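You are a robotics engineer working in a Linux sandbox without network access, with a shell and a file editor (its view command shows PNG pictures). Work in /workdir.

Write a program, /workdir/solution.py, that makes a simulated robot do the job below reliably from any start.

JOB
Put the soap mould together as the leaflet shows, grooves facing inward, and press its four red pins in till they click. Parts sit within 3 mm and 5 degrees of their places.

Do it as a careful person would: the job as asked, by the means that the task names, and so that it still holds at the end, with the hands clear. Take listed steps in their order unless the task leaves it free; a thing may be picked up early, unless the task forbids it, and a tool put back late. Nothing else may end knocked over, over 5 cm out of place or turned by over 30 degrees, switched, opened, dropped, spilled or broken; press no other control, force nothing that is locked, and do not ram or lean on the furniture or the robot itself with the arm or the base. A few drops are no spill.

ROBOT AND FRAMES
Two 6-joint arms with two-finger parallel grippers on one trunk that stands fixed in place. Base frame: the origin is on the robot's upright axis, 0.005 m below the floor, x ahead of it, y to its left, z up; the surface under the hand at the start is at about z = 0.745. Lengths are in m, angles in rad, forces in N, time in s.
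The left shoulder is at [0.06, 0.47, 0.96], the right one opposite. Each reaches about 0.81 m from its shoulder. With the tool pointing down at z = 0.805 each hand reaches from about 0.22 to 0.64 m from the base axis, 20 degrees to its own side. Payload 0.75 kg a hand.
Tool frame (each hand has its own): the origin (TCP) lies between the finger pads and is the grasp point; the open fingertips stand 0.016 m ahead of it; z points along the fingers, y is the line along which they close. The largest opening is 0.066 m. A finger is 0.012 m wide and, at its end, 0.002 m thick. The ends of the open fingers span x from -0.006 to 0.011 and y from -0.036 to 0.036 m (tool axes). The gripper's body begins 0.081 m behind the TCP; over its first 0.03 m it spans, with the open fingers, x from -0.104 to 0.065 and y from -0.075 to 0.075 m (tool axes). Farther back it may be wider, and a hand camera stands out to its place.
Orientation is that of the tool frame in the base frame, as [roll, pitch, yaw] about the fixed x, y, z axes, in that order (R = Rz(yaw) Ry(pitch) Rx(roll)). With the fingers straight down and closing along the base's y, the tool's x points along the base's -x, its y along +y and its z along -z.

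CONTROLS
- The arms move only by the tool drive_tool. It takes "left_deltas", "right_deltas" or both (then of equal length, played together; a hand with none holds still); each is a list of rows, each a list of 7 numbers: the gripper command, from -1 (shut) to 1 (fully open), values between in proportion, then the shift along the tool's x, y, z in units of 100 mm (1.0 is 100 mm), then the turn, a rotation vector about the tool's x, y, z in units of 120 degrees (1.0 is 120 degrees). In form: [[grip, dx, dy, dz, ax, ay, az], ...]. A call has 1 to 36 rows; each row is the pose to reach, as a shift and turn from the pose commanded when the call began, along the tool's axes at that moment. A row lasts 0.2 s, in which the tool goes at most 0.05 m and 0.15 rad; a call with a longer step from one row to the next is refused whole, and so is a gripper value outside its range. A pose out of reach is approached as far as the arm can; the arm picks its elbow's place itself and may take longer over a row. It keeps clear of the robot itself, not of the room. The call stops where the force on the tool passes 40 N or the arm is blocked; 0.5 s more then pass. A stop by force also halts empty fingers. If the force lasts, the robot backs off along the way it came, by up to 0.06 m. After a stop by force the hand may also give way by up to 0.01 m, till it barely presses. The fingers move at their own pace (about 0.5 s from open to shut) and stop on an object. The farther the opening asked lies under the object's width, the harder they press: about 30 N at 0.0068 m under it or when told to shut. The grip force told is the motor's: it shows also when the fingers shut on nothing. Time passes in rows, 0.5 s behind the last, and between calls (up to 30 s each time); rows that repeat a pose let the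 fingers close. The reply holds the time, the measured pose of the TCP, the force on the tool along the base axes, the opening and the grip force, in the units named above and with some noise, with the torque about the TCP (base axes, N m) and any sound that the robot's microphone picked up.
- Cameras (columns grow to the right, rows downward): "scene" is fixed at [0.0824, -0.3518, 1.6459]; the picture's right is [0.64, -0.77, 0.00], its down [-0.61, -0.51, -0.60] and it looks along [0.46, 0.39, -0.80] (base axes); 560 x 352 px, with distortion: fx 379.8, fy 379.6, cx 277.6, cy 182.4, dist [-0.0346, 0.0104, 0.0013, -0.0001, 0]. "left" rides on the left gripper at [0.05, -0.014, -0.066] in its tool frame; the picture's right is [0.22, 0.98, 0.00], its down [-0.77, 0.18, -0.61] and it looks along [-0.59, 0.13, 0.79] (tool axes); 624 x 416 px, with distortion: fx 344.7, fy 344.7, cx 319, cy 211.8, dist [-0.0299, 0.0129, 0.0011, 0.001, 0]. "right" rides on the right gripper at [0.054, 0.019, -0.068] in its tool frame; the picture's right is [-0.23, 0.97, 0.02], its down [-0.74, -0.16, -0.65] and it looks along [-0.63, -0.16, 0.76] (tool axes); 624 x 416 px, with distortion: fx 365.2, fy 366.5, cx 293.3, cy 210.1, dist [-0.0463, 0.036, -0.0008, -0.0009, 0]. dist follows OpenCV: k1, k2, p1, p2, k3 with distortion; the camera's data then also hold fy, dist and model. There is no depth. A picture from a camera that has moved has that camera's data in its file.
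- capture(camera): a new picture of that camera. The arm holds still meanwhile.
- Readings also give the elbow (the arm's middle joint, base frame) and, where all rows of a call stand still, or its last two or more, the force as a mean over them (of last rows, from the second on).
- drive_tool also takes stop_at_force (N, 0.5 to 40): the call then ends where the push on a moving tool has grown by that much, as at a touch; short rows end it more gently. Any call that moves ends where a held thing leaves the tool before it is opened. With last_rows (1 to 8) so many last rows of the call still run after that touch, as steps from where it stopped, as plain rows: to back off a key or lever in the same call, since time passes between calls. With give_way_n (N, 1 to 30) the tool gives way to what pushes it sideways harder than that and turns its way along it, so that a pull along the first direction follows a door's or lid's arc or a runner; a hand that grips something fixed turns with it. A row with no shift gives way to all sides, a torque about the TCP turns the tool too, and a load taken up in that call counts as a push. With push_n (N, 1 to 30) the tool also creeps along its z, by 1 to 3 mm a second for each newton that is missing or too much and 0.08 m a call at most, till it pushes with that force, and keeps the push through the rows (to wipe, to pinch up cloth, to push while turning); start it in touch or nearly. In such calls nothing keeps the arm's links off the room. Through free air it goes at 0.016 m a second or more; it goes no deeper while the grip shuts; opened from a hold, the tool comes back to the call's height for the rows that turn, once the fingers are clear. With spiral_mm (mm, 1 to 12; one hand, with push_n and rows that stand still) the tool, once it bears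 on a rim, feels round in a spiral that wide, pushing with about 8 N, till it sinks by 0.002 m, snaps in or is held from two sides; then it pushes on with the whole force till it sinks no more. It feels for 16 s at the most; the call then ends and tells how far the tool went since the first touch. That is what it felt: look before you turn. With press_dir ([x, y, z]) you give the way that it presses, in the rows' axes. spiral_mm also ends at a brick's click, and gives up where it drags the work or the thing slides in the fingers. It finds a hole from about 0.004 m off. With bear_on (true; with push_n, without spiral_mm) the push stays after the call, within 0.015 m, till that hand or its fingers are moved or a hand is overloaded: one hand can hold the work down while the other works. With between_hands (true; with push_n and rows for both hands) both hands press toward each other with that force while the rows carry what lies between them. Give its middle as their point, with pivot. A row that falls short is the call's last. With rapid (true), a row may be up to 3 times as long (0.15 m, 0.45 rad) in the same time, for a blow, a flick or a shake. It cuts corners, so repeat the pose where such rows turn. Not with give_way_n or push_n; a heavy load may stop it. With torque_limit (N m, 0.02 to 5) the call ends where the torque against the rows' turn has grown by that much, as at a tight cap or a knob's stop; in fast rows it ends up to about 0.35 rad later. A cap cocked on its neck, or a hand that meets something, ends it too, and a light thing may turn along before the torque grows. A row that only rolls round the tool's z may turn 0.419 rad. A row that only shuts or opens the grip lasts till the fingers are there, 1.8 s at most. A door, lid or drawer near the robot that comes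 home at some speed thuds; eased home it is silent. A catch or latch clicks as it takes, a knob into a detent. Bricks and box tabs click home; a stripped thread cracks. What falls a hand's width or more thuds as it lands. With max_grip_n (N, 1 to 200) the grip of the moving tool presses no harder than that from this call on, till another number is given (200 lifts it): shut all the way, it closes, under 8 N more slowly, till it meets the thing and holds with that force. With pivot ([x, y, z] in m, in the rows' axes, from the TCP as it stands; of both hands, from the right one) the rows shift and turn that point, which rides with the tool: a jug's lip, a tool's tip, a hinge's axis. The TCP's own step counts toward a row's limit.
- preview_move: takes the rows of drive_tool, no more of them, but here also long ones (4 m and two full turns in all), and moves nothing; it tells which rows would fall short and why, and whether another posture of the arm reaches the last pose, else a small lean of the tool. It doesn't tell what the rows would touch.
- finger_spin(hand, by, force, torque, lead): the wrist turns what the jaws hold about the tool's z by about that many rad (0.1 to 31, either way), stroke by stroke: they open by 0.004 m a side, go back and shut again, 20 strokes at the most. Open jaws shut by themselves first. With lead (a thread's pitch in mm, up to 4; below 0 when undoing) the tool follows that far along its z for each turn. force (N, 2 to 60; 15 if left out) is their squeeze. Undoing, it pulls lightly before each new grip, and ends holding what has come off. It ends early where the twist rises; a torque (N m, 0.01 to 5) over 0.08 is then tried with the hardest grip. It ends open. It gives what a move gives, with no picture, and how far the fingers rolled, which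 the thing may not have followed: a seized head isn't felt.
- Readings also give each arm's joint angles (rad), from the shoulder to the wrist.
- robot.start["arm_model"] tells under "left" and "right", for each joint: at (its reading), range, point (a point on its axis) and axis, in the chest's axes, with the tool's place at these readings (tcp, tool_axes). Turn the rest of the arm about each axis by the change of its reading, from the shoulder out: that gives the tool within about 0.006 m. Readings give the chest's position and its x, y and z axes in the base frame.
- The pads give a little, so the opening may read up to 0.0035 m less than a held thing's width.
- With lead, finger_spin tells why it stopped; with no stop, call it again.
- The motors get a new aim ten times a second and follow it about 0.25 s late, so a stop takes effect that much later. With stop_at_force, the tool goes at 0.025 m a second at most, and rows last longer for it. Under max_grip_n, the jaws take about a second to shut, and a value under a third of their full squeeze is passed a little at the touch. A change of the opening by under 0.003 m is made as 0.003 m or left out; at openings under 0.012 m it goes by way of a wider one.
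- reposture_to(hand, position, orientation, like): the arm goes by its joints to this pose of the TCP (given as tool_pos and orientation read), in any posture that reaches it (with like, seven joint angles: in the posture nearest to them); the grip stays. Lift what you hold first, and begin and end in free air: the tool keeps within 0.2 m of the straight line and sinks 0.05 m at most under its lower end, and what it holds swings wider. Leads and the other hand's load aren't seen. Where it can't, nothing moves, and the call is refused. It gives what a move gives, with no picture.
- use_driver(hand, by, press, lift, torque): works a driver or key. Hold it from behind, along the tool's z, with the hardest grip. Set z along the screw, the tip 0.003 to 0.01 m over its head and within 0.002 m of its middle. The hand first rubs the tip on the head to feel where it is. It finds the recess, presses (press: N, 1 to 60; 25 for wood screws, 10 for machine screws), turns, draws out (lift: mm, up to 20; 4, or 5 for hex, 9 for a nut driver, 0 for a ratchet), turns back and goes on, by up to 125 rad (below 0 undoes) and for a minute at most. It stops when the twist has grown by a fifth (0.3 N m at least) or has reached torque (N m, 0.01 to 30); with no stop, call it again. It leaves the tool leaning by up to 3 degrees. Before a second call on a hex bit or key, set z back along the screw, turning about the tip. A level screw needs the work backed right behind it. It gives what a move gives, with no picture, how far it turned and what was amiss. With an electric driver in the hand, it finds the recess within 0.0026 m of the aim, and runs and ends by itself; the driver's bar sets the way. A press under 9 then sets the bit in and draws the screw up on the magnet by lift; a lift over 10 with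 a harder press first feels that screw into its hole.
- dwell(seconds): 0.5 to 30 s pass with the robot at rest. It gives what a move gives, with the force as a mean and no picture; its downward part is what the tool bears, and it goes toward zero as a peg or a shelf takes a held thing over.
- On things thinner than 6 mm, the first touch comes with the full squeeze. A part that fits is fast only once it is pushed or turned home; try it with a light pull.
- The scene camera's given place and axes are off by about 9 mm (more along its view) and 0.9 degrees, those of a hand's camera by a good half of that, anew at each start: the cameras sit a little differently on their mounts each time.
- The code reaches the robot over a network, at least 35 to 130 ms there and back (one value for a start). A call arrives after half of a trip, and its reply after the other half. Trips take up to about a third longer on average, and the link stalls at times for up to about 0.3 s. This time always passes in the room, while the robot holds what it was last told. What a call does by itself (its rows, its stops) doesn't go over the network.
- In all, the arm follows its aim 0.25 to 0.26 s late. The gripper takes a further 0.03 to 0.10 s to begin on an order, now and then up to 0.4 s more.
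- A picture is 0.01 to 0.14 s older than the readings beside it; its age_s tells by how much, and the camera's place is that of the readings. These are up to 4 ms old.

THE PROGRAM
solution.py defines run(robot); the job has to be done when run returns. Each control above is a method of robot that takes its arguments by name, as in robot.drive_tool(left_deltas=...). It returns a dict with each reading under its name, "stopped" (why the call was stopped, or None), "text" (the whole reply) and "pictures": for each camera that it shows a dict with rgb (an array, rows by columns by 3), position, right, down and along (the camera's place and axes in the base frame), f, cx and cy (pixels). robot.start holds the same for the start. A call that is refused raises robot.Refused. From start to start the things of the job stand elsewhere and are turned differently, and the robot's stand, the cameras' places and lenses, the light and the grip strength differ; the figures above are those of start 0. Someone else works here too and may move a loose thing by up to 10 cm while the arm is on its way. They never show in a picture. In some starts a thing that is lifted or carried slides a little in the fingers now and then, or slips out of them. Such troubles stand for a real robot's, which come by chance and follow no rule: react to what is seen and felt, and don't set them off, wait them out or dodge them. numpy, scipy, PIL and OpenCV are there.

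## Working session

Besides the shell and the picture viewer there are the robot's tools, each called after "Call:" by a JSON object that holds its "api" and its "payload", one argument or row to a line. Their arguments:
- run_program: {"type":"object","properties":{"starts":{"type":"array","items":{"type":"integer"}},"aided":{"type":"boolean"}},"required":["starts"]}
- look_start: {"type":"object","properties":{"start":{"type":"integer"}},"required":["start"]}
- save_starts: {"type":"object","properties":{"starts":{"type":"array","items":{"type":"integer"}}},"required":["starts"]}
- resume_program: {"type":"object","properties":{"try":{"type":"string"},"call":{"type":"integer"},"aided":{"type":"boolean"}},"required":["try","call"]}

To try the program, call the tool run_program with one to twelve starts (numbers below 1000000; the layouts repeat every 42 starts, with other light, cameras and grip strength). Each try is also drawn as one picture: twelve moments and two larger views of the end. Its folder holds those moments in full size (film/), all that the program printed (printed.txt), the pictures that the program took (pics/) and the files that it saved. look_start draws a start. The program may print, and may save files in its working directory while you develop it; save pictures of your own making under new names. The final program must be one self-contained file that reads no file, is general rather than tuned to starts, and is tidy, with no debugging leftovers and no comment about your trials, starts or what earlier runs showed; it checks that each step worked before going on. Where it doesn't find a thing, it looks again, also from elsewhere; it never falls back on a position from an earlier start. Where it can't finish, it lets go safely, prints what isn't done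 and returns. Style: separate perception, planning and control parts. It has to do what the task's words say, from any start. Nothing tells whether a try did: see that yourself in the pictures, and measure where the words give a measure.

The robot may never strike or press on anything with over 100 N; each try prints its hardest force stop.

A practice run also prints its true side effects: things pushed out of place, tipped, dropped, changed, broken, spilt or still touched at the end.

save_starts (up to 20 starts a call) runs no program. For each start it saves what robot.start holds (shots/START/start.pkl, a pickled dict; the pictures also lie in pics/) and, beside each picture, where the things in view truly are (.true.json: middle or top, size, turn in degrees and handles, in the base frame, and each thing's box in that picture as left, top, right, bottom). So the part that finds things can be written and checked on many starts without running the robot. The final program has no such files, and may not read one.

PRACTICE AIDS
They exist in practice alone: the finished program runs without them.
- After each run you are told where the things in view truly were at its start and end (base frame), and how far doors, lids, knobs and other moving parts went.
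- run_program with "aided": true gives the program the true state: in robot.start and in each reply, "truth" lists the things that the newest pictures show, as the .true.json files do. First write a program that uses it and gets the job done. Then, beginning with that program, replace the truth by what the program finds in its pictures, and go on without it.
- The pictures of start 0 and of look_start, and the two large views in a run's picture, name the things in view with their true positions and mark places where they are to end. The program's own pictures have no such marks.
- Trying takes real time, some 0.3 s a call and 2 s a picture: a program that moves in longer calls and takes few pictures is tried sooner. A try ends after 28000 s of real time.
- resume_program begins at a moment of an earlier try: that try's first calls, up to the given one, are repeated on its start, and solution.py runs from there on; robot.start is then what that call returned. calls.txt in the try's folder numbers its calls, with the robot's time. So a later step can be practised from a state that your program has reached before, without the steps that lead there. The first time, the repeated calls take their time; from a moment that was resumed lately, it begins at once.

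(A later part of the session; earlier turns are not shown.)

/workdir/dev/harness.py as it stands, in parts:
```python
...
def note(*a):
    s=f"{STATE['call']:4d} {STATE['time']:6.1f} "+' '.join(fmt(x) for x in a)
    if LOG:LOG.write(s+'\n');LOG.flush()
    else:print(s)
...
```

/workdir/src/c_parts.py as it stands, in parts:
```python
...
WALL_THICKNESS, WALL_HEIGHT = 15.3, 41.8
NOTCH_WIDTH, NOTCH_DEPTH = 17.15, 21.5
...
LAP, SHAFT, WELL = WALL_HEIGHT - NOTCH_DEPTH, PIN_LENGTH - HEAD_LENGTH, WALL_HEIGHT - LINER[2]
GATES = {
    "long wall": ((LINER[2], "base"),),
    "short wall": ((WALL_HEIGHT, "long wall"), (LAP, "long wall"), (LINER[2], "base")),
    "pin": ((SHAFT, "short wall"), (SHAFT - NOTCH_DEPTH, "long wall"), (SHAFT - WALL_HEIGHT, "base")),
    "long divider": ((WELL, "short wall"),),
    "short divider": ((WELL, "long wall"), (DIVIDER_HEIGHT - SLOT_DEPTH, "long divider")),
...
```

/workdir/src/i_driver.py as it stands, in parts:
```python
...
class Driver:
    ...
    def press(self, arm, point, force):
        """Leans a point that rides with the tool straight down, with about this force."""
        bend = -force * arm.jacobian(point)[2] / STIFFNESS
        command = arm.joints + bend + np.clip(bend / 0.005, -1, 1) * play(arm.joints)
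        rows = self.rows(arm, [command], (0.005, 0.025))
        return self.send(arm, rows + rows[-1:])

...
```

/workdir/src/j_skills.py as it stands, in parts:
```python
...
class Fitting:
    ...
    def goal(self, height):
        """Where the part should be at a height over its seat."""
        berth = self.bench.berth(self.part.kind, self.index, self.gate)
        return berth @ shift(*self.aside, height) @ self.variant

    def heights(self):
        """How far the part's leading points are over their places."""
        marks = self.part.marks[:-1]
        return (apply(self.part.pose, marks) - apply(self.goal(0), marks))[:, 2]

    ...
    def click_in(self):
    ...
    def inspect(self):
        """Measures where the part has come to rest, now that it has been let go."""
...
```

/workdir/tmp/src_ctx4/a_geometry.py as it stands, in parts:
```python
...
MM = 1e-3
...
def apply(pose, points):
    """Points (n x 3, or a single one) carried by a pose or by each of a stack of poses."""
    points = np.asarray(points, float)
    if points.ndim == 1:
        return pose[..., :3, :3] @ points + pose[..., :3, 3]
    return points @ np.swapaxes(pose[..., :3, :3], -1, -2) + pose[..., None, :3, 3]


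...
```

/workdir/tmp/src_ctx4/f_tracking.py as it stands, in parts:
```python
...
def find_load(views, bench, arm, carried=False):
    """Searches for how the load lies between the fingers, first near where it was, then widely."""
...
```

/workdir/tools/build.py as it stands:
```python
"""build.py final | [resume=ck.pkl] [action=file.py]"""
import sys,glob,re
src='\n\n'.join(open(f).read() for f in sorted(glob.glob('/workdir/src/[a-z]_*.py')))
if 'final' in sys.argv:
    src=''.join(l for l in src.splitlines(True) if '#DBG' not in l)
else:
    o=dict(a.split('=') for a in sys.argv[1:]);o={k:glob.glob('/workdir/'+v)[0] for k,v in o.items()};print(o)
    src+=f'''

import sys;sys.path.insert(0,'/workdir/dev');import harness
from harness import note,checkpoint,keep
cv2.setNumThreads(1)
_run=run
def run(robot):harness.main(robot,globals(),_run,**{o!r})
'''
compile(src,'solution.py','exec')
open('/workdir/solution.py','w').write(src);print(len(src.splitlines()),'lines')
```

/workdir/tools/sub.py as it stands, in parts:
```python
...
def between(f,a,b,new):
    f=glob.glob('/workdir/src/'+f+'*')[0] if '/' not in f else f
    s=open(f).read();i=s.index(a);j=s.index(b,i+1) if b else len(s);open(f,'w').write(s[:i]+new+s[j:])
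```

```bash
cd /workdir && cat src/h_routes.py
```

```text
# ==================================================================================================
# Planning: grasps, and the route of a part from the table to its seat
# ==================================================================================================

HOVER = 0.06  # how far over a grasp or a seat the straight moves begin
HAND_OVER_COST = 4.0
LEANS = np.array([0, 4, 7, 10, 13]) * DEG  # a long wall let go at such a lean settles upright
FINGER_LEVELS = np.array([16, 12, 8, 4, 0, -5, -10, -16, -23, -32, -42, -52]) * MM


@dataclass
class Grasps:
    """Ways to hold a part: the TCP's poses in the part's frame, the widths gripped, and costs."""
    poses: np.ndarray
    widths: np.ndarray
    costs: np.ndarray

    def __getitem__(self, index):
        return Grasps(self.poses[index], self.widths[index], self.costs[index])

    def best(self, extra_costs, count):
        """A varied choice of those that are cheapest with these costs added."""
        costs, chosen = self.costs + extra_costs, []
        marks, crowding = apply(self.poses, [[0, 0, 0], [0.05, 0, -0.1]]).reshape(-1, 6), 0
        while len(chosen) < count and np.isfinite((costs + crowding).min()):
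            chosen.append(np.argmin(costs + crowding))
            crowding = np.maximum(crowding, 6 - length(marks - marks[chosen[-1]]) / 0.011)
            crowding[chosen] = np.inf
        return Grasps(self.poses, self.widths, costs)[np.array(chosen, int)]


def bar_grasps(part):
    """Grasps over any long edge or face of a wall or divider, tilted along its length."""
    size_x, size_y, size_z = part.size
    places, tilts = span(size_x / 2 - 0.032, 0.014), np.array([-41, -35, -27, -15, 0, 15, 27, 35, 41])
    across = grid(places, tilts, (0, 180), [0], (0.021, 0.014), [size_y], [size_z])
    below = grid(span(0.04, 0.04), (-50, -25, 0, 25, 50), (0, 180), [180], [0.015], [size_y], [size_z])
    flat = grid(span(0.04, 0.04), (-20, 0, 20), (0, 180), (-90, 90), [min(size_y, 0.011)], [size_z], [size_y])
    place, tilt, flip, roll, depth, width, height = np.vstack([across, below, flat]).T
    poses = (shift(place, 0, size_z / 2) @ turn("x", roll * DEG) @ shift(z=height / 2 - depth)
             @ turn("y", np.pi + tilt * DEG) @ turn("z", flip * DEG) @ shift(z=-FINGERTIP))
    lever = 0.055 if "wall" in part.kind else 0.06
    return Grasps(poses, width, (place / lever) ** 2 + (tilt / 50) ** 2 + 0.7 * (depth < 0.02))


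def pin_grasps(part):
    """Grasps on the head, which serve to set the pin, and on the shaft, which serve to pass it on."""
    heights = np.array([PIN_LENGTH - HEAD_LENGTH / 2, 32, 22]) * MM * part.scale
    height, tilt, flip, roll = grid(heights, (0, 25, 40, 48, 54, 60, 72, 85, 100, 115, 130), (0, 180),
                                    (0, 90, 180, 270)).T
    head = height == heights[0]
    poses = (shift(z=height) @ turn("z", roll * DEG) @ turn("y", np.pi + tilt * DEG) @ turn("z", flip * DEG)
             @ shift(z=np.where(head, 0.005, 0.0035) - FINGERTIP))
    return Grasps(poses, 2 * np.where(head, HEAD_RADIUS, PIN_RADIUS) * MM * part.scale, 1.0 * ~head)


def grasps_of(part):
    return pin_grasps(part) if part.kind == "pin" else bar_grasps(part)


def shortage(value, enough, least):
    """A cost that grows to 1 as a value falls from enough to the least that will do."""
    return np.where(value < least, np.inf, (np.maximum(enough - value, 0) / (enough - least)) ** 2)


def reach_costs(arm, tools, margin):
    """Costs of the postures for these tool poses and for hovering over them."""
    costs = [shortage(joint_margin(arm.solve(shift(z=z) @ tools)), 0.35, margin) for z in (0, HOVER + 0.03)]
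    return 1.5 * np.maximum(*costs)


def body_costs(bench, arm, tools, least):
    centres, radii = arm.balls(arm.solve(tools))
    body = slice(2 * len(FINGER_BALLS), None)
    return shortage(bench.clearance(centres[:, body], radii[body]), 0.022, least)


def lowest_tip(tools, openings):
    """The height of the lowest corner of the fingertips."""
    _, half_width, _, thickness = FINGER[0]
    up = tools[..., 2, :]
    return (up[..., 3] + FINGERTIP * up[..., 2] - half_width * np.abs(up[..., 0])
            - (openings / 2 + thickness) * np.abs(up[..., 1]))


def finger_room(bench, tools, openings, ignore, levels=FINGER_LEVELS):
    """How far the fingers stay from the things near them as they come straight down to these poses."""
    points = finger_points(0, levels).reshape(-1, 3)
    outward = np.outer(np.repeat([0.5, -0.5], len(points) // 2), [0, 1, 0])
    points = apply(tools, points + openings[:, None, None] * outward)
    points = np.concatenate([points + [0, 0, z] for z in (0, 0.008, 0.02, 0.035)], 1)
    return bench.clearance(points, 0, ignore, table=False)


def pick_variants(part):
    """The poses, from where a part rests, into which the closing fingers may tip it; and their costs."""
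    if part.kind == "pin":
        leans = np.array([0, -15, 15, -28, 28, -40, 40]) * DEG
        return turn("z", np.arctan2(part.pose[2, 1], part.pose[2, 0]) + leans), 4 * np.abs(leans)
    leans = np.array([0, -8, 8, -15, 15, -22, 22] if "wall" in part.kind else [0]) * DEG
    pivot = shift(z=part.size[2] / 2) @ shift(*0.008 * part.pose[2, :3])
    return pivot @ turn("x", leans) @ inverse(pivot), 2 * (leans != 0) + (leans / (8 * DEG)) ** 2


def pick_openings(bench, part, tools, widths):
    """For each grasp, the opening that best clears the part and its neighbours, and a cost."""
    margins, costs = np.array([0.007, 0.005, 0.0035, 0.0025]), []
    widths = widths + 0.012 * np.abs(tools[:, 2, 1]) * (part.kind != "pin")
    for margin in margins:
        tips = finger_room(bench, tools, widths + 2 * margin, [part], FINGER_LEVELS[:1])
        flanks = finger_room(bench, tools, widths + 2 * margin, [part])
        costs.append(3 * shortage(margin, 0.007, 0.002) + 4 * shortage(tips, 0.006, 0)
                     + 6 * shortage(flanks, 0.004, -0.009))
    return widths + 2 * margins[np.argmin(costs, 0)], np.min(costs, 0)


def pick_costs(bench, arm, part, grasps):
    """Costs (variants x grasps) of picking a part up; a variant is tried only where it may be better."""
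    variants, extras = pick_variants(part)
    table = np.full((len(variants), len(grasps.poses)), np.inf)
    for k, (variant, extra) in enumerate(zip(variants, extras)):
        tools = part.pose @ variant @ grasps.poses
        costs = extra + reach_costs(arm, tools, 0.1) + shortage(-np.abs(tools[:, 2, 1]), -0.1, -0.75)
        costs += 3 * shortage(lowest_tip(tools, grasps.widths + 0.008) - bench.table, 0.001, -0.0045)
        if (left := costs < table.min(0)).any():
            costs[left] += body_costs(bench, arm, tools[left], 0.005)
        if (left := costs < table.min(0)).any():
            table[k, left] = costs[left] + pick_openings(bench, part, tools[left], grasps.widths[left])[1]
    return table


def seat_variants(part):
    """The poses, from its seat, in which a part may be let go; and their costs."""
    if part.kind == "long wall":
        edge = shift(y=part.size[1] / 2)
        off_liner = shift(y=-(0.1 + LINER[2] * np.tan(LEANS)) * MM)
        return off_liner @ edge @ turn("x", -LEANS) @ inverse(edge), (LEANS > 0) + (LEANS / (8 * DEG)) ** 2
    steps = {"short wall": 1, "pin": 24}.get(part.kind, 2)
    return turn("z", np.arange(steps) * 2 * np.pi / steps), np.zeros(steps)


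def place_costs(bench, arm, part, index, grasps, margin=0.1):
    """Costs (variants x grasps) of setting a part into a seat."""
    variants, extra = seat_variants(part)
    proud = shift(z=0.006 * (part.kind == "pin"))
    tools = ((proud @ bench.seat_pose(part.kind, index) @ variants)[:, None] @ grasps.poses).reshape(-1, 4, 4)
    costs = np.where(tools[:, 2, 2] < -0.35, np.repeat(extra, len(grasps.poses)) + 1 + tools[:, 2, 2], np.inf)
    if (left := np.isfinite(costs)).any():
        costs[left] += reach_costs(arm, tools[left], margin)
    if (left := np.isfinite(costs)).any():
        costs[left] += body_costs(bench, arm, tools[left], 0.06 * margin)
    if (left := np.isfinite(costs)).any():
        openings = np.tile(grasps.widths, len(variants))[left] + 0.012
        costs[left] += shortage(finger_room(bench, tools[left], openings, [part]), 0.008, 0.035 * margin)
    return costs.reshape(len(variants), -1)


def meeting_poses(bench, part):
    """Poses between the arms at which a part may change hands."""
    angles = grid(np.arange(0, 360, 30), (-90, -45, 0, 45, 90), np.arange(0, 360, 45)) * DEG
    angles = angles[(np.abs(angles[:, 1]) < 1) | (angles[:, 2] == 0)]
    attitudes = turn("z", angles[:, 0]) @ turn("y", angles[:, 1]) @ turn("x", angles[:, 2])
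    places = shift(*grid([0.38], (-0.07, 0.07), [bench.table + 0.17]).T)
    return (places[:, None] @ attitudes @ shift(z=-part.size[2] / 2)).reshape(-1, 4, 4)


def meeting_costs(bench, arm, grasps, poses):
    """Costs (grasps x poses) of holding a part at meeting poses, and of drawing back from them."""
    tools = poses @ grasps.poses[:, None]
    costs = np.where(tools[..., 2, 2] < 0.15, 1 + tools[..., 2, 2], np.inf)
    for back in (0, HOVER):
        left = np.isfinite(costs)
        costs[left] += shortage(joint_margin(arm.solve(tools[left] @ shift(z=-back))), 0.5, 0.2)
    hand, left = arm.hand_balls(0.04), np.isfinite(costs)
    lowest = (apply(tools[left], hand[:, :3])[..., 2] - hand[:, 3]).min(1)
    costs[left] += shortage(lowest - bench.table, 0.12, 0.06)
    return costs


def hand_over_costs(bench, part, giver, given, taken):
    """Costs (given x taken grasps) of passing a part to the other hand."""
    poses, hands, ease = meeting_poses(bench, part), [], []
    for arm, grasps in ((giver, given), (bench.other(giver), taken)):
        balls = np.array([arm.hand_balls(width + 0.014) for width in grasps.widths])
        hands.append((apply(grasps.poses, balls[..., :3]), balls[0, :, 3]))
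        ease.append(meeting_costs(bench, arm, grasps, poses))
    gaps = np.array([gap_between((centres, hands[0][1]), hands[1]) for centres in hands[0][0]])
    best = np.array([(row + ease[1]).min(1) for row in ease[0]])
    return HAND_OVER_COST + 2 * shortage(gaps, 0.03, 0.008) + 0.3 * best


@dataclass
class Route:
    """The hands and grasps by which a part goes to a seat."""
    cost: float
    part: Part = None
    index: int = None
    holds: tuple = ()  # (arm, grasp) in turn


def plan_route(bench, part, index, most_hand_overs, bound=np.inf):
    """The cheapest route from where the part is, on the table or in a hand, if any is under the bound."""
    grasps, sources, sinks, best = grasps_of(part), {}, {}, Route(bound)
    grasps.costs += 2 * bench.whim(len(grasps.costs))
    holder = next((arm for arm in bench.arms if arm.load is part), None)
    for arm in bench.arms:
        own = grasps[arm.clears(part, grasps.poses)]
        placing = place_costs(bench, arm, part, index, own).min(0)
        sinks[arm] = own.best(placing, 50)
        if arm is holder:
            own = Grasps(inverse(arm.hold)[None], np.array([arm.opening + 0.002]), np.zeros(1))
            picking, placing = 0, place_costs(bench, arm, part, index, own, margin=0.03).min(0)
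        else:
            picking = np.inf if holder else pick_costs(bench, arm, part, own).min(0)
        sources[arm], direct = own.best(picking, 50), own.best(picking + placing, 1)
        if direct.costs.size and direct.costs[0] < best.cost:
            best = Route(direct.costs[0], part, index, [(arm, direct[0])])
    for count, arm in itertools.product(range(1, most_hand_overs + 1), bench.arms):
        hands = [arm, bench.other(arm), arm][:count + 1]
        first, last = sources[arm], sinks[hands[-1]]
        if first.costs.min(initial=np.inf) + last.costs.min(initial=np.inf) + count * HAND_OVER_COST >= best.cost:
            continue
        between = [grasps[hands[1].clears(part, grasps.poses)].best(0, 100)] if count == 2 else []
        stages, costs, chains = [first, *between, last], first.costs, [[k] for k in range(len(first.costs))]
        for giver, given, taken in zip(hands, stages, stages[1:]):
            table = costs[:, None] + hand_over_costs(bench, part, giver, given, taken) + taken.costs
            costs, chains = table.min(0), [chains[j] + [k] for k, j in enumerate(table.argmin(0))]
        if costs.min() < best.cost:
            holds = [(hand, stage[k]) for hand, stage, k in zip(hands, stages, chains[costs.argmin()])]
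            best = Route(costs.min(), part, index, holds)
    return best


def plan_meeting(bench, giver, grasp):
    """The pose at which the giver is to hold its load out for the other hand to take it by a grasp."""
    taker, poses = bench.other(giver), meeting_poses(bench, giver.load)
    held = Grasps(inverse(giver.hold)[None], None, None)
    costs = meeting_costs(bench, giver, held, poses)[0] + meeting_costs(bench, taker, grasp[None], poses)[0]
    giving, taking = giver.solve(poses @ held.poses), taker.solve(poses @ grasp.poses)
    costs += 0.15 * (travel(giver.joints, giving) + travel(taker.joints, taking)) + 0.5 * (1 - poses[:, 2, 2])
    for k in np.argsort(costs)[:np.isfinite(costs).sum()]:
        balls = giver.balls(giving[k]), taker.balls(taking[k], grasp.widths + 0.014)
        free = min(bench.clearance(*giver.balls(giving[k], loaded=True)), bench.clearance(*balls[1]))
        if gap_between(*balls) > 0.004 and free > ELBOW_ROOM:
            return poses[k]
    raise Setback("the hands find no place to meet")


def plan_put_down(bench, arm):
    """The tool's pose at which its load rests on a free part of the table."""
    part, sign = arm.load, np.sign(arm.mount[1, 3])
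    if part.kind == "pin":
        attitudes = turn("y", np.pi / 2 - PIN_SLOPE) @ turn("z", np.arange(0, 360, 45) * DEG)
    else:
        attitudes = turn("x", np.arange(0, 360, 90) * DEG)
    balls = part.balls()
    lowest = (apply(attitudes, balls[:, :3])[..., 2] - balls[:, 3]).min(1)
    x, y, yaw = grid(np.arange(0.26, 0.68, 0.05), sign * np.arange(0.05, 0.6, 0.05), np.arange(0, 360, 30)).T
    poses = ((shift(x, y, bench.table) @ turn("z", yaw * DEG))[:, None] @ shift(z=-lowest) @ attitudes).reshape(-1, 4, 4)
    tools = poses @ inverse(arm.hold)
    costs = np.where(tools[:, 2, 2] < -0.35, 3 * tools[:, 2, 2] + reach_costs(arm, tools, 0.1), np.inf)
    if (left := np.isfinite(costs)).any():
        gaps = bench.clearance(apply(poses[left], balls[:, :3]), balls[:, 3], table=False)
        insets = np.array([min(map(bench.inset, marks)) for marks in apply(poses[left], part.marks)])
        costs[left] += 4 * shortage(gaps, 0.06, 0.02) + 4 * shortage(insets, 0.1, 0.04)
    if (left := np.isfinite(costs)).any():
        costs[left] += body_costs(bench, arm, tools[left], 0.002)
    if not np.isfinite(costs.min()):
        raise Setback(f"there is no place to put the {part.kind} down")
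    return tools[costs.argmin()]


# ==================================================================================================
# Planning: drawing the base a few centimetres nearer where its far side is hard to reach
# ==================================================================================================

DRAW_COST = 3.0
DRAW_LIMIT = 0.04  # how far the base's middle may end from where it stood
FRICTION_RADIUS = 0.15  # the distance from the base's middle at which the table's friction acts


def far_side_cost(bench):
    wall = Part("long wall", np.eye(4), bench.base.scale)
    grasps = grasps_of(wall)
    usable = [(arm, grasps[arm.clears(wall, grasps.poses)]) for arm in bench.arms]
    return min((place_costs(bench, arm, wall, 0, own) + own.costs).min() for arm, own in usable)


def drawn(base, hook, distance):
    """The base's pose after a point on it has been drawn some way toward the robot."""
    lever = np.array([-hook[1], hook[0]]) / FRICTION_RADIUS
    slide = np.linalg.solve(np.eye(2) + np.outer(lever, lever), [0, -distance])
    return base.pose @ shift(*slide) @ turn("z", lever @ slide / FRICTION_RADIUS)


def plan_hook(bench, arm, hook):
    """The tool's pose, and its cost, with the shut fingertips on the board just behind the liner."""
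    azimuth, tilt, roll = grid(np.arange(-90, 91, 15), np.arange(15, 60, 5), np.arange(0, 360, 15)).T * DEG
    tools = turn("z", azimuth) @ turn("y", np.pi - tilt) @ turn("z", roll) @ shift(z=-FINGERTIP)
    tools = shift(*apply(bench.base.pose, hook + [0, 0.014, 0])) @ shift(z=-lowest_tip(tools, 0)) @ tools
    costs = reach_costs(arm, tools, 0.1) + body_costs(bench, arm, tools, 0.008)
    costs += 8 * (tools[:, :3, 2] @ bench.base.pose[:3, 1]) ** 2
    return tools[costs.argmin()], costs.min()


def plan_draw(bench, home):
    """The arm, its pose, the point on the liner's far edge and the distance to draw it; or None."""
    base, pose = bench.base, bench.base.pose
    best, least = None, far_side_cost(bench)
    gaps = np.array([part.gap_to(base) for part in bench.loose])
    note("far side", least)  #DBG
    for along in span(0.09, 0.03) if least > DRAW_COST else ():
        hook = np.array([along, LINER[1] / 2 * MM, BOARD[2] * MM]) * base.scale
        tool, strain, arm = min(((*plan_hook(bench, arm, hook), arm) for arm in bench.arms), key=lambda plan: plan[1])
        for distance in np.arange(0.012, 0.06, 0.007):
            base.pose = drawn(base, hook, distance)
            stray = offset(base.pose, home)
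            if length(stray[:2]) < DRAW_LIMIT and abs(stray[5]) < 20 * DEG:
                crowding = np.minimum(gaps, 0.012) - [part.gap_to(base) for part in bench.loose]
                cost = DRAW_COST + 0.2 * strain + far_side_cost(bench) + (crowding.max(initial=0) / 0.008) ** 2
                if cost < least:
                    best, least = (arm, tool, hook, distance), cost
            base.pose = pose
    note("draw", least, *((best[0].side, best[1][:3, 2], best[2] / MM, best[3] / MM) if best else ()))  #DBG
    return best
```

```bash
cd /workdir && cat src/f_tracking.py; cat tools/sub.py tools/n.sh; cat dev/harness.py | head -120; ls runs/020_start7 runs/020_start10 runs/020_start12 | grep ck_
```

```text
# ==================================================================================================
# Perception: keeping track of the loose parts, the mould and the hands' loads
# ==================================================================================================

POOR, GOOD = 0.3, 0.45  # qualities of a fit


def hold_basis(tool, part):
    """Turns twists about the fingertips, along the tool's axes, into twists of a held part."""
    axes, lever = tool[:3, :3], part.pose[:3, 3] - apply(tool, [0, 0, 0.01])
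    return np.block([[axes, np.cross(axes.T, lever).T], [np.zeros((3, 3)), axes]])


def hold_spread(tool, part, looseness=1.0):
    """How unsure a held part's pose is: mostly along the pads, and a little by the arm's readings."""
    basis = hold_basis(tool, part) * looseness * [0.003, 0.0005, 0.003, 0.02, 0.06, 0.012]
    return basis @ basis.T + spread(0.3 * MM, 0.0015)


def pad_twists(tool, part, along, deep, pitch):
    """Twists of a part between the pads: all combinations of some steps along x and z and round y."""
    return grid(along, [0], deep, [0], pitch, [0]) @ hold_basis(tool, part).T


def slide_along(views, bench, part, covariance):
    """Moves a bar to where it fits best along its length, which its long edges alone don't tell."""
    pose, finds = part.pose, []
    twists = np.outer(span(0.009, 0.001), np.r_[pose[:3, 0], 0, 0, 0])
    for slide in span(0.045, 0.015):
        part.pose = pose @ shift(slide)
        finds.append((try_pose(views, [part], bench.parts, covariance, twists) - abs(slide), part.pose))
    part.pose = max(finds, key=lambda find: find[0])[1]
    note("  slide", np.array([q for q, _ in finds]) * 100, length(part.pose[:3, 3] - pose[:3, 3]) / MM)  #DBG


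def find_load(views, bench, arm, carried=False):
    """Searches for how the load lies between the fingers, first near where it was, then widely."""
    part, tool = arm.load, arm.tool()

    def attempt(x, z, pitch):
        part.pose = tool @ shift(x, 0, z + 0.01) @ turn("y", pitch) @ shift(z=-0.01) @ arm.hold
        twists = pad_twists(tool, part, span(0.007, 0.001), span(0.007, 0.001), span(0.09, 0.01))
        return try_pose(views, [part], bench.parts, hold_spread(tool, part), twists), part.pose

    quality, pose = attempt(0, 0, 0)
    first = quality  #DBG
    slips = grid(span(0.024, 0.012), (0, 0.012, -0.012), span(0.48, 0.16))
    for slip in slips[np.argsort(length(slips * [1, 1, 0.06]))[1:]]:
        if quality > GOOD:
            break
        found = attempt(*slip)
        if found[0] > quality + 0.06:
            quality, pose = found
    note(" load", first, quality, offset(inverse(tool) @ pose @ inverse(arm.hold), np.eye(4)) * 1e3, arm.opening / MM)  #DBG
    if quality > POOR:
        part.pose = pose
        if carried and part.kind != "pin":
            slide_along(views, bench, part, hold_spread(tool, part))
        arm.hold = inverse(tool) @ part.pose
    part.pose = tool @ arm.hold
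    return quality > POOR


def follow(views, bench, parts, reach=0.008):
    """Looks for some resting parts near where they were; leaves them there if the fit is poor."""
    before = parts[0].pose
    twists = sliding_twists(before, span(reach, reach / 6), span(reach, reach / 8), span(6 * reach, reach))
    quality = try_pose(views, parts, bench.parts, part_spread(parts[0]), twists)
    note("  follow", parts[0].kind, len(parts), quality, offset(parts[0].pose, before) * 1e3)  #DBG
    if quality < POOR:
        move_together(parts, before)
    return quality > POOR


def belied(views, bench, parts):
    """Whether some parts should show well in the views, but don't."""
    found, expected = Fit(trace_all(views, parts, bench.parts, 4), None).evidence(width=2.0)
    return expected > 40 and found < POOR * expected


def track_part(views, bench, part):
    """Fits a loose part and its neighbours anew; tells whether it is still about where it was."""
    others, before = [other for other in bench.loose if other is not part], part.middle
    for holder in others:
        if holder.kind == "holder" and part.gap_to(holder) < -0.002:
            follow(views, bench, [part] + [other for other in others if other.gap_to(holder) < -0.002])
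    for other in others:
        if part.gap_to(other) < 0.04:
            follow(views, bench, [other], 0.003)
    found = follow(views, bench, [part])
    if found and part.kind != "pin":
        slide_along(views, bench, part, part_spread(part))
    keep("part", views, part, bench.parts)  #DBG
    return found and length(part.middle - before) < 0.02


def find_mould(views, bench):
    """Finds the mould anew, wherever it may have been moved; tells whether that worked."""
    mould, rough, finds = bench.mould, find_base(views, bench.table), []
    for pose in [bench.base.pose] + ([rough.pose] if rough else []):
        move_together(mould, pose)
        twists = sliding_twists(pose, span(0.016, 0.002), span(0.016, 0.002), span(0.07, 0.01))
        finds.append((try_pose(views, mould, bench.parts, flat_spread(0.004, 0.02), twists), bench.base.pose))
    quality, pose = max(finds, key=lambda find: find[0])
    move_together(mould, pose)
    note("mould", quality, pose[:3, 3] / MM, yaw_of(pose) / DEG)  #DBG
    return quality > POOR


def track_mould(views, bench, arm=None):
    """Fits the mould as a whole, then part by part together with an arm's load."""
    mould, pinned = bench.mould, sum(part.kind == "pin" for part in bench.mould) > 1
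    before = bench.base.pose  #DBG
    for part in mould[1:]:
        if pinned and part.checked:
            part.pose = bench.seat_pose(part.kind, part.seat)
    if belied(views, bench, mould) and not follow(views, bench, mould):
        raise Setback("the mould is not where it was")
    fit(views, bench.parts, [(mould, flat_spread(0.4 * MM, 0.002))])
    groups = [([arm.load], hold_spread(arm.tool(), arm.load, 0.3))] if arm else []
    for part in mould[1:]:
        if part.checked and not pinned and belied(views, bench, [part]):
            follow(views, bench, [part])
        play = flat_spread(0.15 * MM, 0.0015) if pinned else flat_spread(0.3 * MM, 0.003)
        groups.append(([part], play if part.checked else spread(0.001, 0.01)))
    result = fit(views, bench.parts, groups, [bench.base])
    note("  mould", result.quality(*mould), offset(bench.base.pose, before)[[0, 1, 5]] * 1e3, *[bench.misses(p)[:2, :2] / MM for p in mould if "wall" in p.kind])  #DBG
    if arm:
        arm.hold = inverse(arm.tool()) @ arm.load.pose
    return result
import glob
def sub(f,a,b):
    f=glob.glob('/workdir/src/'+f+'*')[0] if '/' not in f else f
    s=open(f).read();assert s.count(a)==1,(f,s.count(a),a);open(f,'w').write(s.replace(a,b))
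def between(f,a,b,new):
    f=glob.glob('/workdir/src/'+f+'*')[0] if '/' not in f else f
    s=open(f).read();i=s.index(a);j=s.index(b,i+1) if b else len(s);open(f,'w').write(s[:i]+new+s[j:])
#!/bin/bash
# n.sh run from to [pattern]
awk -v a=$2 -v b=$3 '$1>=a && $1<=b' runs/$1/notes.txt | grep -E "${4:- AT |CAUGHT|THROUGH|feel|SETBACK|press|TEXT}" | sed -E 's/^ *([0-9]+) +[0-9.]+ +/\1 /; s/([0-9]\.[0-9]{2})[0-9]/\1/g' | cut -c1-${W:-170}
import numpy as np,cv2,pickle,os,sys,time,json,glob,traceback,io
G=None;LOG=None;STATE={'call':0,'time':0,'truth':None}
def fmt(x):
    if isinstance(x,(float,np.floating)):return f'{x:.3f}'
    if isinstance(x,np.ndarray):return '['+' '.join(f'{v:.1f}' for v in x.ravel())+']'
    return str(x)
def note(*a):
    s=f"{STATE['call']:4d} {STATE['time']:6.1f} "+' '.join(fmt(x) for x in a)
    if LOG:LOG.write(s+'\n');LOG.flush()
    else:print(s)
def draw(view,parts,scene=None,zoom=1,mask=False):
    im=cv2.resize(view.rgb[:,:,::-1],None,fx=zoom,fy=zoom,interpolation=cv2.INTER_CUBIC).copy()
    for t in G['trace_all']([view],parts,scene or parts,3):
        w=t.match(1.)[1]
        for p,a,b in zip(t.origin,w,t.weight):
            if b>0:cv2.circle(im,(int((p[0]+.5)*zoom*16-8),int((p[1]+.5)*zoom*16-8)),14,(0,255,0) if a>.3*b else(255,0,255),-1,16,4)
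    if mask:cv2.drawContours(im,[c*zoom for c in cv2.findContours(view.hidden,cv2.RETR_LIST,1)[0]],-1,(0,255,255))
    return im
class P(pickle.Pickler):
    def persistent_id(s,o):
        if isinstance(o,Recorder):return 'robot'
        if isinstance(o,type) and o.__module__==G['__name__'] and G.get(o.__name__) is o:return o.__name__
class U(pickle.Unpickler):
    def persistent_load(s,n):return STATE.get('robot') if n=='robot' else G[n]
def dump(o,f):
    with open(f,'wb') as h:P(h).dump(o)
def undump(f):return U(open(f,'rb')).load()
def checkpoint(job,name):
    if LOG:note('CHECKPOINT',name);dump(job,f"ck_{STATE['call']:04d}_{name.replace(' ','_')}.pkl")
def keep(name,*o):
    if LOG:dump(o,f"k_{STATE['call']:04d}_{name.replace(' ','_')}.pkl")
class Recorder:
    def __init__(s,robot):s.robot=robot;s.start=robot.start;s.Refused=robot.Refused;s.f=open('rec.pkl','wb');s.put('start',{},robot.start)
    def put(s,n,kw,r):
        r=dict(r);r['pictures']={c:{k:v for k,v in p.items() if k!='rgb'} for c,p in r.get('pictures',{}).items()}
        pickle.dump((STATE['call'],n,kw,r),s.f);s.f.flush()
    def __getattr__(s,n):
        def call(**kw):
            try:r=getattr(s.robot,n)(**kw)
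            except Exception as e:note('REFUSED',e);raise
            STATE['call']+=1;STATE['time']=r.get('time',STATE['time']);STATE['truth']=r.get('truth');s.put(n,kw,r)
            if n!='capture':
                ex=[l for l in r['text'].split('\n') if not l.startswith(('time','left_','right_','chest')) and 'joints allow' not in l]
                if ex or r['stopped']:note('TEXT',r['stopped'],ex)
            return r
        return call
def main(robot,g,run,resume=None,action=None):
    global G,LOG
    G=g;LOG=open('notes.txt','w');t=time.process_time();t0=time.time()
    if resume:STATE['call']=int(os.path.basename(resume).split('_')[1])
    R=STATE['robot']=Recorder(robot)
    try:
        if resume:
            note('RESUME',resume);job=undump(resume)
            if action:exec(compile(open(action).read(),action,'exec'),G);G['act'](job)
            else:job.work()
        elif action:exec(compile(open(action).read(),action,'exec'),G);G['act'](G['Job'](R))
        else:run(R)
    except Exception:note('CRASH',traceback.format_exc());print(traceback.format_exc()[-600:])
    finally:note('END cpu',time.process_time()-t,'real',time.time()-t0)
def records(d):
    f=open(d+'/rec.pkl','rb');out=[]
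    try:
        while 1:out.append(pickle.load(f))
    except EOFError:return out
def gdesc(part,g):
    P=g.poses;tip=P[:3,3]+.016*P[:3,2]
    if part.kind=='pin':return f"h{tip[2]*1e3:.0f} a{np.degrees(np.arccos(-P[2,2])):.0f}{'u' if P[2,0]>0 else 'd'}"
    return f"x{tip[0]*1e3:.0f} z{tip[2]*1e3:.0f} t{np.degrees(np.arctan2(-P[0,2],-P[2,2])):.0f}{'u' if P[2,0]>0 else 'd'}"+(' flat' if abs(P[2,1])>.5 else '')
def rdesc(r):return f"{r.cost:.1f} "+(f"{r.part.kind}>{r.index} "+' > '.join(a.side[0].upper()+' '+gdesc(r.part,g) for a,g in r.holds) if r.part else '')
ck_0079_survey.pkl
ck_0087_step0.pkl
ck_0094_over.pkl
ck_0138_step1.pkl
ck_0148_step1.pkl
ck_0156_over.pkl
ck_0233_step2.pkl
ck_0241_step2.pkl
ck_0248_over.pkl
ck_0315_step3.pkl
ck_0323_step3.pkl
ck_0331_over.pkl
ck_0381_caught.pkl
ck_0473_step4.pkl
ck_0481_step4.pkl
ck_0488_over.pkl
ck_0079_survey.pkl
ck_0088_step0.pkl
ck_0099_step0.pkl
ck_0106_over.pkl
ck_0138_step1.pkl
ck_0146_step1.pkl
ck_0153_over.pkl
ck_0180_step2.pkl
ck_0188_step2.pkl
ck_0195_over.pkl
ck_0208_caught.pkl
ck_0221_caught.pkl
ck_0253_step3.pkl
ck_0261_step3.pkl
ck_0276_step3.pkl
ck_0283_over.pkl
ck_0378_step4.pkl
ck_0386_step4.pkl
ck_0400_step4.pkl
ck_0408_over.pkl
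ck_0457_caught.pkl
ck_0079_survey.pkl
ck_0087_step0.pkl
ck_0094_over.pkl
ck_0135_step1.pkl
ck_0143_step1.pkl
ck_0151_over.pkl
ck_0183_step2.pkl
ck_0191_step2.pkl
ck_0199_over.pkl
ck_0257_step3.pkl
ck_0265_step3.pkl
ck_0273_over.pkl
ck_0357_step4.pkl
ck_0366_step4.pkl
ck_0373_over.pkl
ck_0713_setback.pkl
ck_0718_setback.pkl
ck_0723_setback.pkl
```

```bash
cd /workdir && cp -r src tmp/src_ctx5 && cat > tmp/e.py <<'EOF'
from tools.sub import sub,between
sub('c_','''    "pin": ((SHAFT, "short wall"), (SHAFT - NOTCH_DEPTH, "long wall"), (SHAFT - WALL_HEIGHT, "base")),''','''    "pin": ((SHAFT, "short wall"),),''')
sub('j_','''        hidden = self.part.kind == "pin" and self.gate != GATES["pin"][0]
        found = hidden or find_load(views, self.bench, self.arm, carried)''','''        found = find_load(views, self.bench, self.arm, carried)''')
between('j_','    def click_in(self):','    def inspect(self):','''    def click_in(self):
        clicks, force = self.driver.clicks, 6
        while self.driver.clicks == clicks and force < 36:
            before = self.heights()[0]
            self.driver.press(self.arm, self.part.middle, force)
            note(" press", force, self.driver.push[self.arm], (apply(self.part.pose, self.part.marks) - apply(self.goal(0), self.part.marks)) / MM, np.array(self.driver.reading[f"{self.arm.side}_ft_force"]))  #DBG
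            force += 3 * (before - self.heights()[0] < 1.5 * MM)
        self.driver.press(self.arm, self.part.middle, -1)

''')
EOF
python -c "exec(open('tmp/e.py').read())" && python tools/build.py resume=runs/020_start7/ck_0488_over.pkl; ls runs/020_start7/ck_0488_over.pkl runs/020_start10/ck_0408_over.pkl runs/020_start1[02]/ck*over*
```

```text
runs/020_start10/ck_0094_over.pkl
runs/020_start10/ck_0156_over.pkl
runs/020_start10/ck_0248_over.pkl
runs/020_start10/ck_0331_over.pkl
runs/020_start10/ck_0488_over.pkl
runs/020_start12/ck_0106_over.pkl
runs/020_start12/ck_0153_over.pkl
runs/020_start12/ck_0195_over.pkl
runs/020_start12/ck_0283_over.pkl
runs/020_start12/ck_0408_over.pklTraceback (most recent call last):
  File "/workdir/tools/build.py", line 7, in <module>
    o=dict(a.split('=') for a in sys.argv[1:]);o={k:glob.glob('/workdir/'+v)[0] for k,v in o.items()};print(o)
                                                    ~~~~~~~~~~~~~~~~~~~~~~~~^^^
IndexError: list index out of range
ls: cannot access 'runs/020_start7/ck_0488_over.pkl': No such file or directory
ls: cannot access 'runs/020_start10/ck_0408_over.pkl': No such file or directory
```

```bash
cd /workdir && python tools/build.py resume=runs/020_start10/ck_0488_over.pkl
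```

```text
{'resume': '/workdir/runs/020_start10/ck_0488_over.pkl'}
2432 lines
```

Call:
{"api": "resume_program", "payload": {
  "try": "020_start10",
  "call": 488,
  "aided": true
}}

```text
start 10: the program ran to its end; ended at 896 s after 301 calls; force stops 4, the hardest at 47 N; side effects: none; picture: runs/021_start10/film.png
truly, at the start (base frame, m): long mould wall middle [0.418, 0.32, 0.771], turned 5.0 degrees; short mould wall middle [0.35, 0.467, 0.771], turned -177.0 degrees; long mould wall middle [0.364, 0.582, 0.771], turned 0.0 degrees; short mould wall middle [0.456, 0.412, 0.771], turned 36.0 degrees; long divider middle [0.474, -0.067, 0.778], turned -165.0 degrees; long divider middle [0.482, -0.096, 0.778], turned -165.0 degrees; short divider middle [0.489, -0.124, 0.778], turned -165.0 degrees; short divider middle [0.496, -0.152, 0.778], turned -165.0 degrees; short divider middle [0.504, -0.18, 0.778], turned -165.0 degrees; short divider middle [0.511, -0.208, 0.778], turned 15.0 degrees; locking pin middle [0.238, 0.296, 0.757], turned 56.0 degrees; locking pin middle [0.284, 0.202, 0.757], turned 142.0 degrees; locking pin middle [0.284, 0.26, 0.757], turned 68.0 degrees; locking pin middle [0.269, 0.362, 0.757], turned 167.0 degrees; divider holder middle [0.493, -0.138, 0.76], turned -75.0 degrees; pin block middle [0.287, 0.1, 0.766], turned -80.0 degrees
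truly, at the end (base frame, m): long mould wall middle [0.367, 0.116, 0.789], turned -81.0 degrees; short mould wall middle [0.466, 0.015, 0.789], turned 9.0 degrees; long mould wall middle [0.532, 0.141, 0.789], turned 98.0 degrees; short mould wall middle [0.432, 0.243, 0.789], turned -171.0 degrees; long divider middle [0.474, -0.067, 0.778], turned -165.0 degrees; long divider middle [0.482, -0.096, 0.778], turned -165.0 degrees; short divider middle [0.489, -0.124, 0.778], turned -165.0 degrees; short divider middle [0.496, -0.152, 0.778], turned -165.0 degrees; short divider middle [0.504, -0.18, 0.778], turned -165.0 degrees; short divider middle [0.511, -0.208, 0.778], turned 15.0 degrees; locking pin middle [0.384, 0.002, 0.816], turned -55.0 degrees; locking pin middle [0.284, 0.202, 0.757], turned 142.0 degrees; locking pin middle [0.549, 0.028, 0.826], turned 23.0 degrees; locking pin middle [0.349, 0.231, 0.793], turned 32.0 degrees; divider holder middle [0.493, -0.138, 0.76], turned -75.0 degrees; mould base middle [0.449, 0.129, 0.761], turned -81.0 degrees
Setback: the left hand met something
Setback: the left hand met something
Setback: the right arm was stopped on its way
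```

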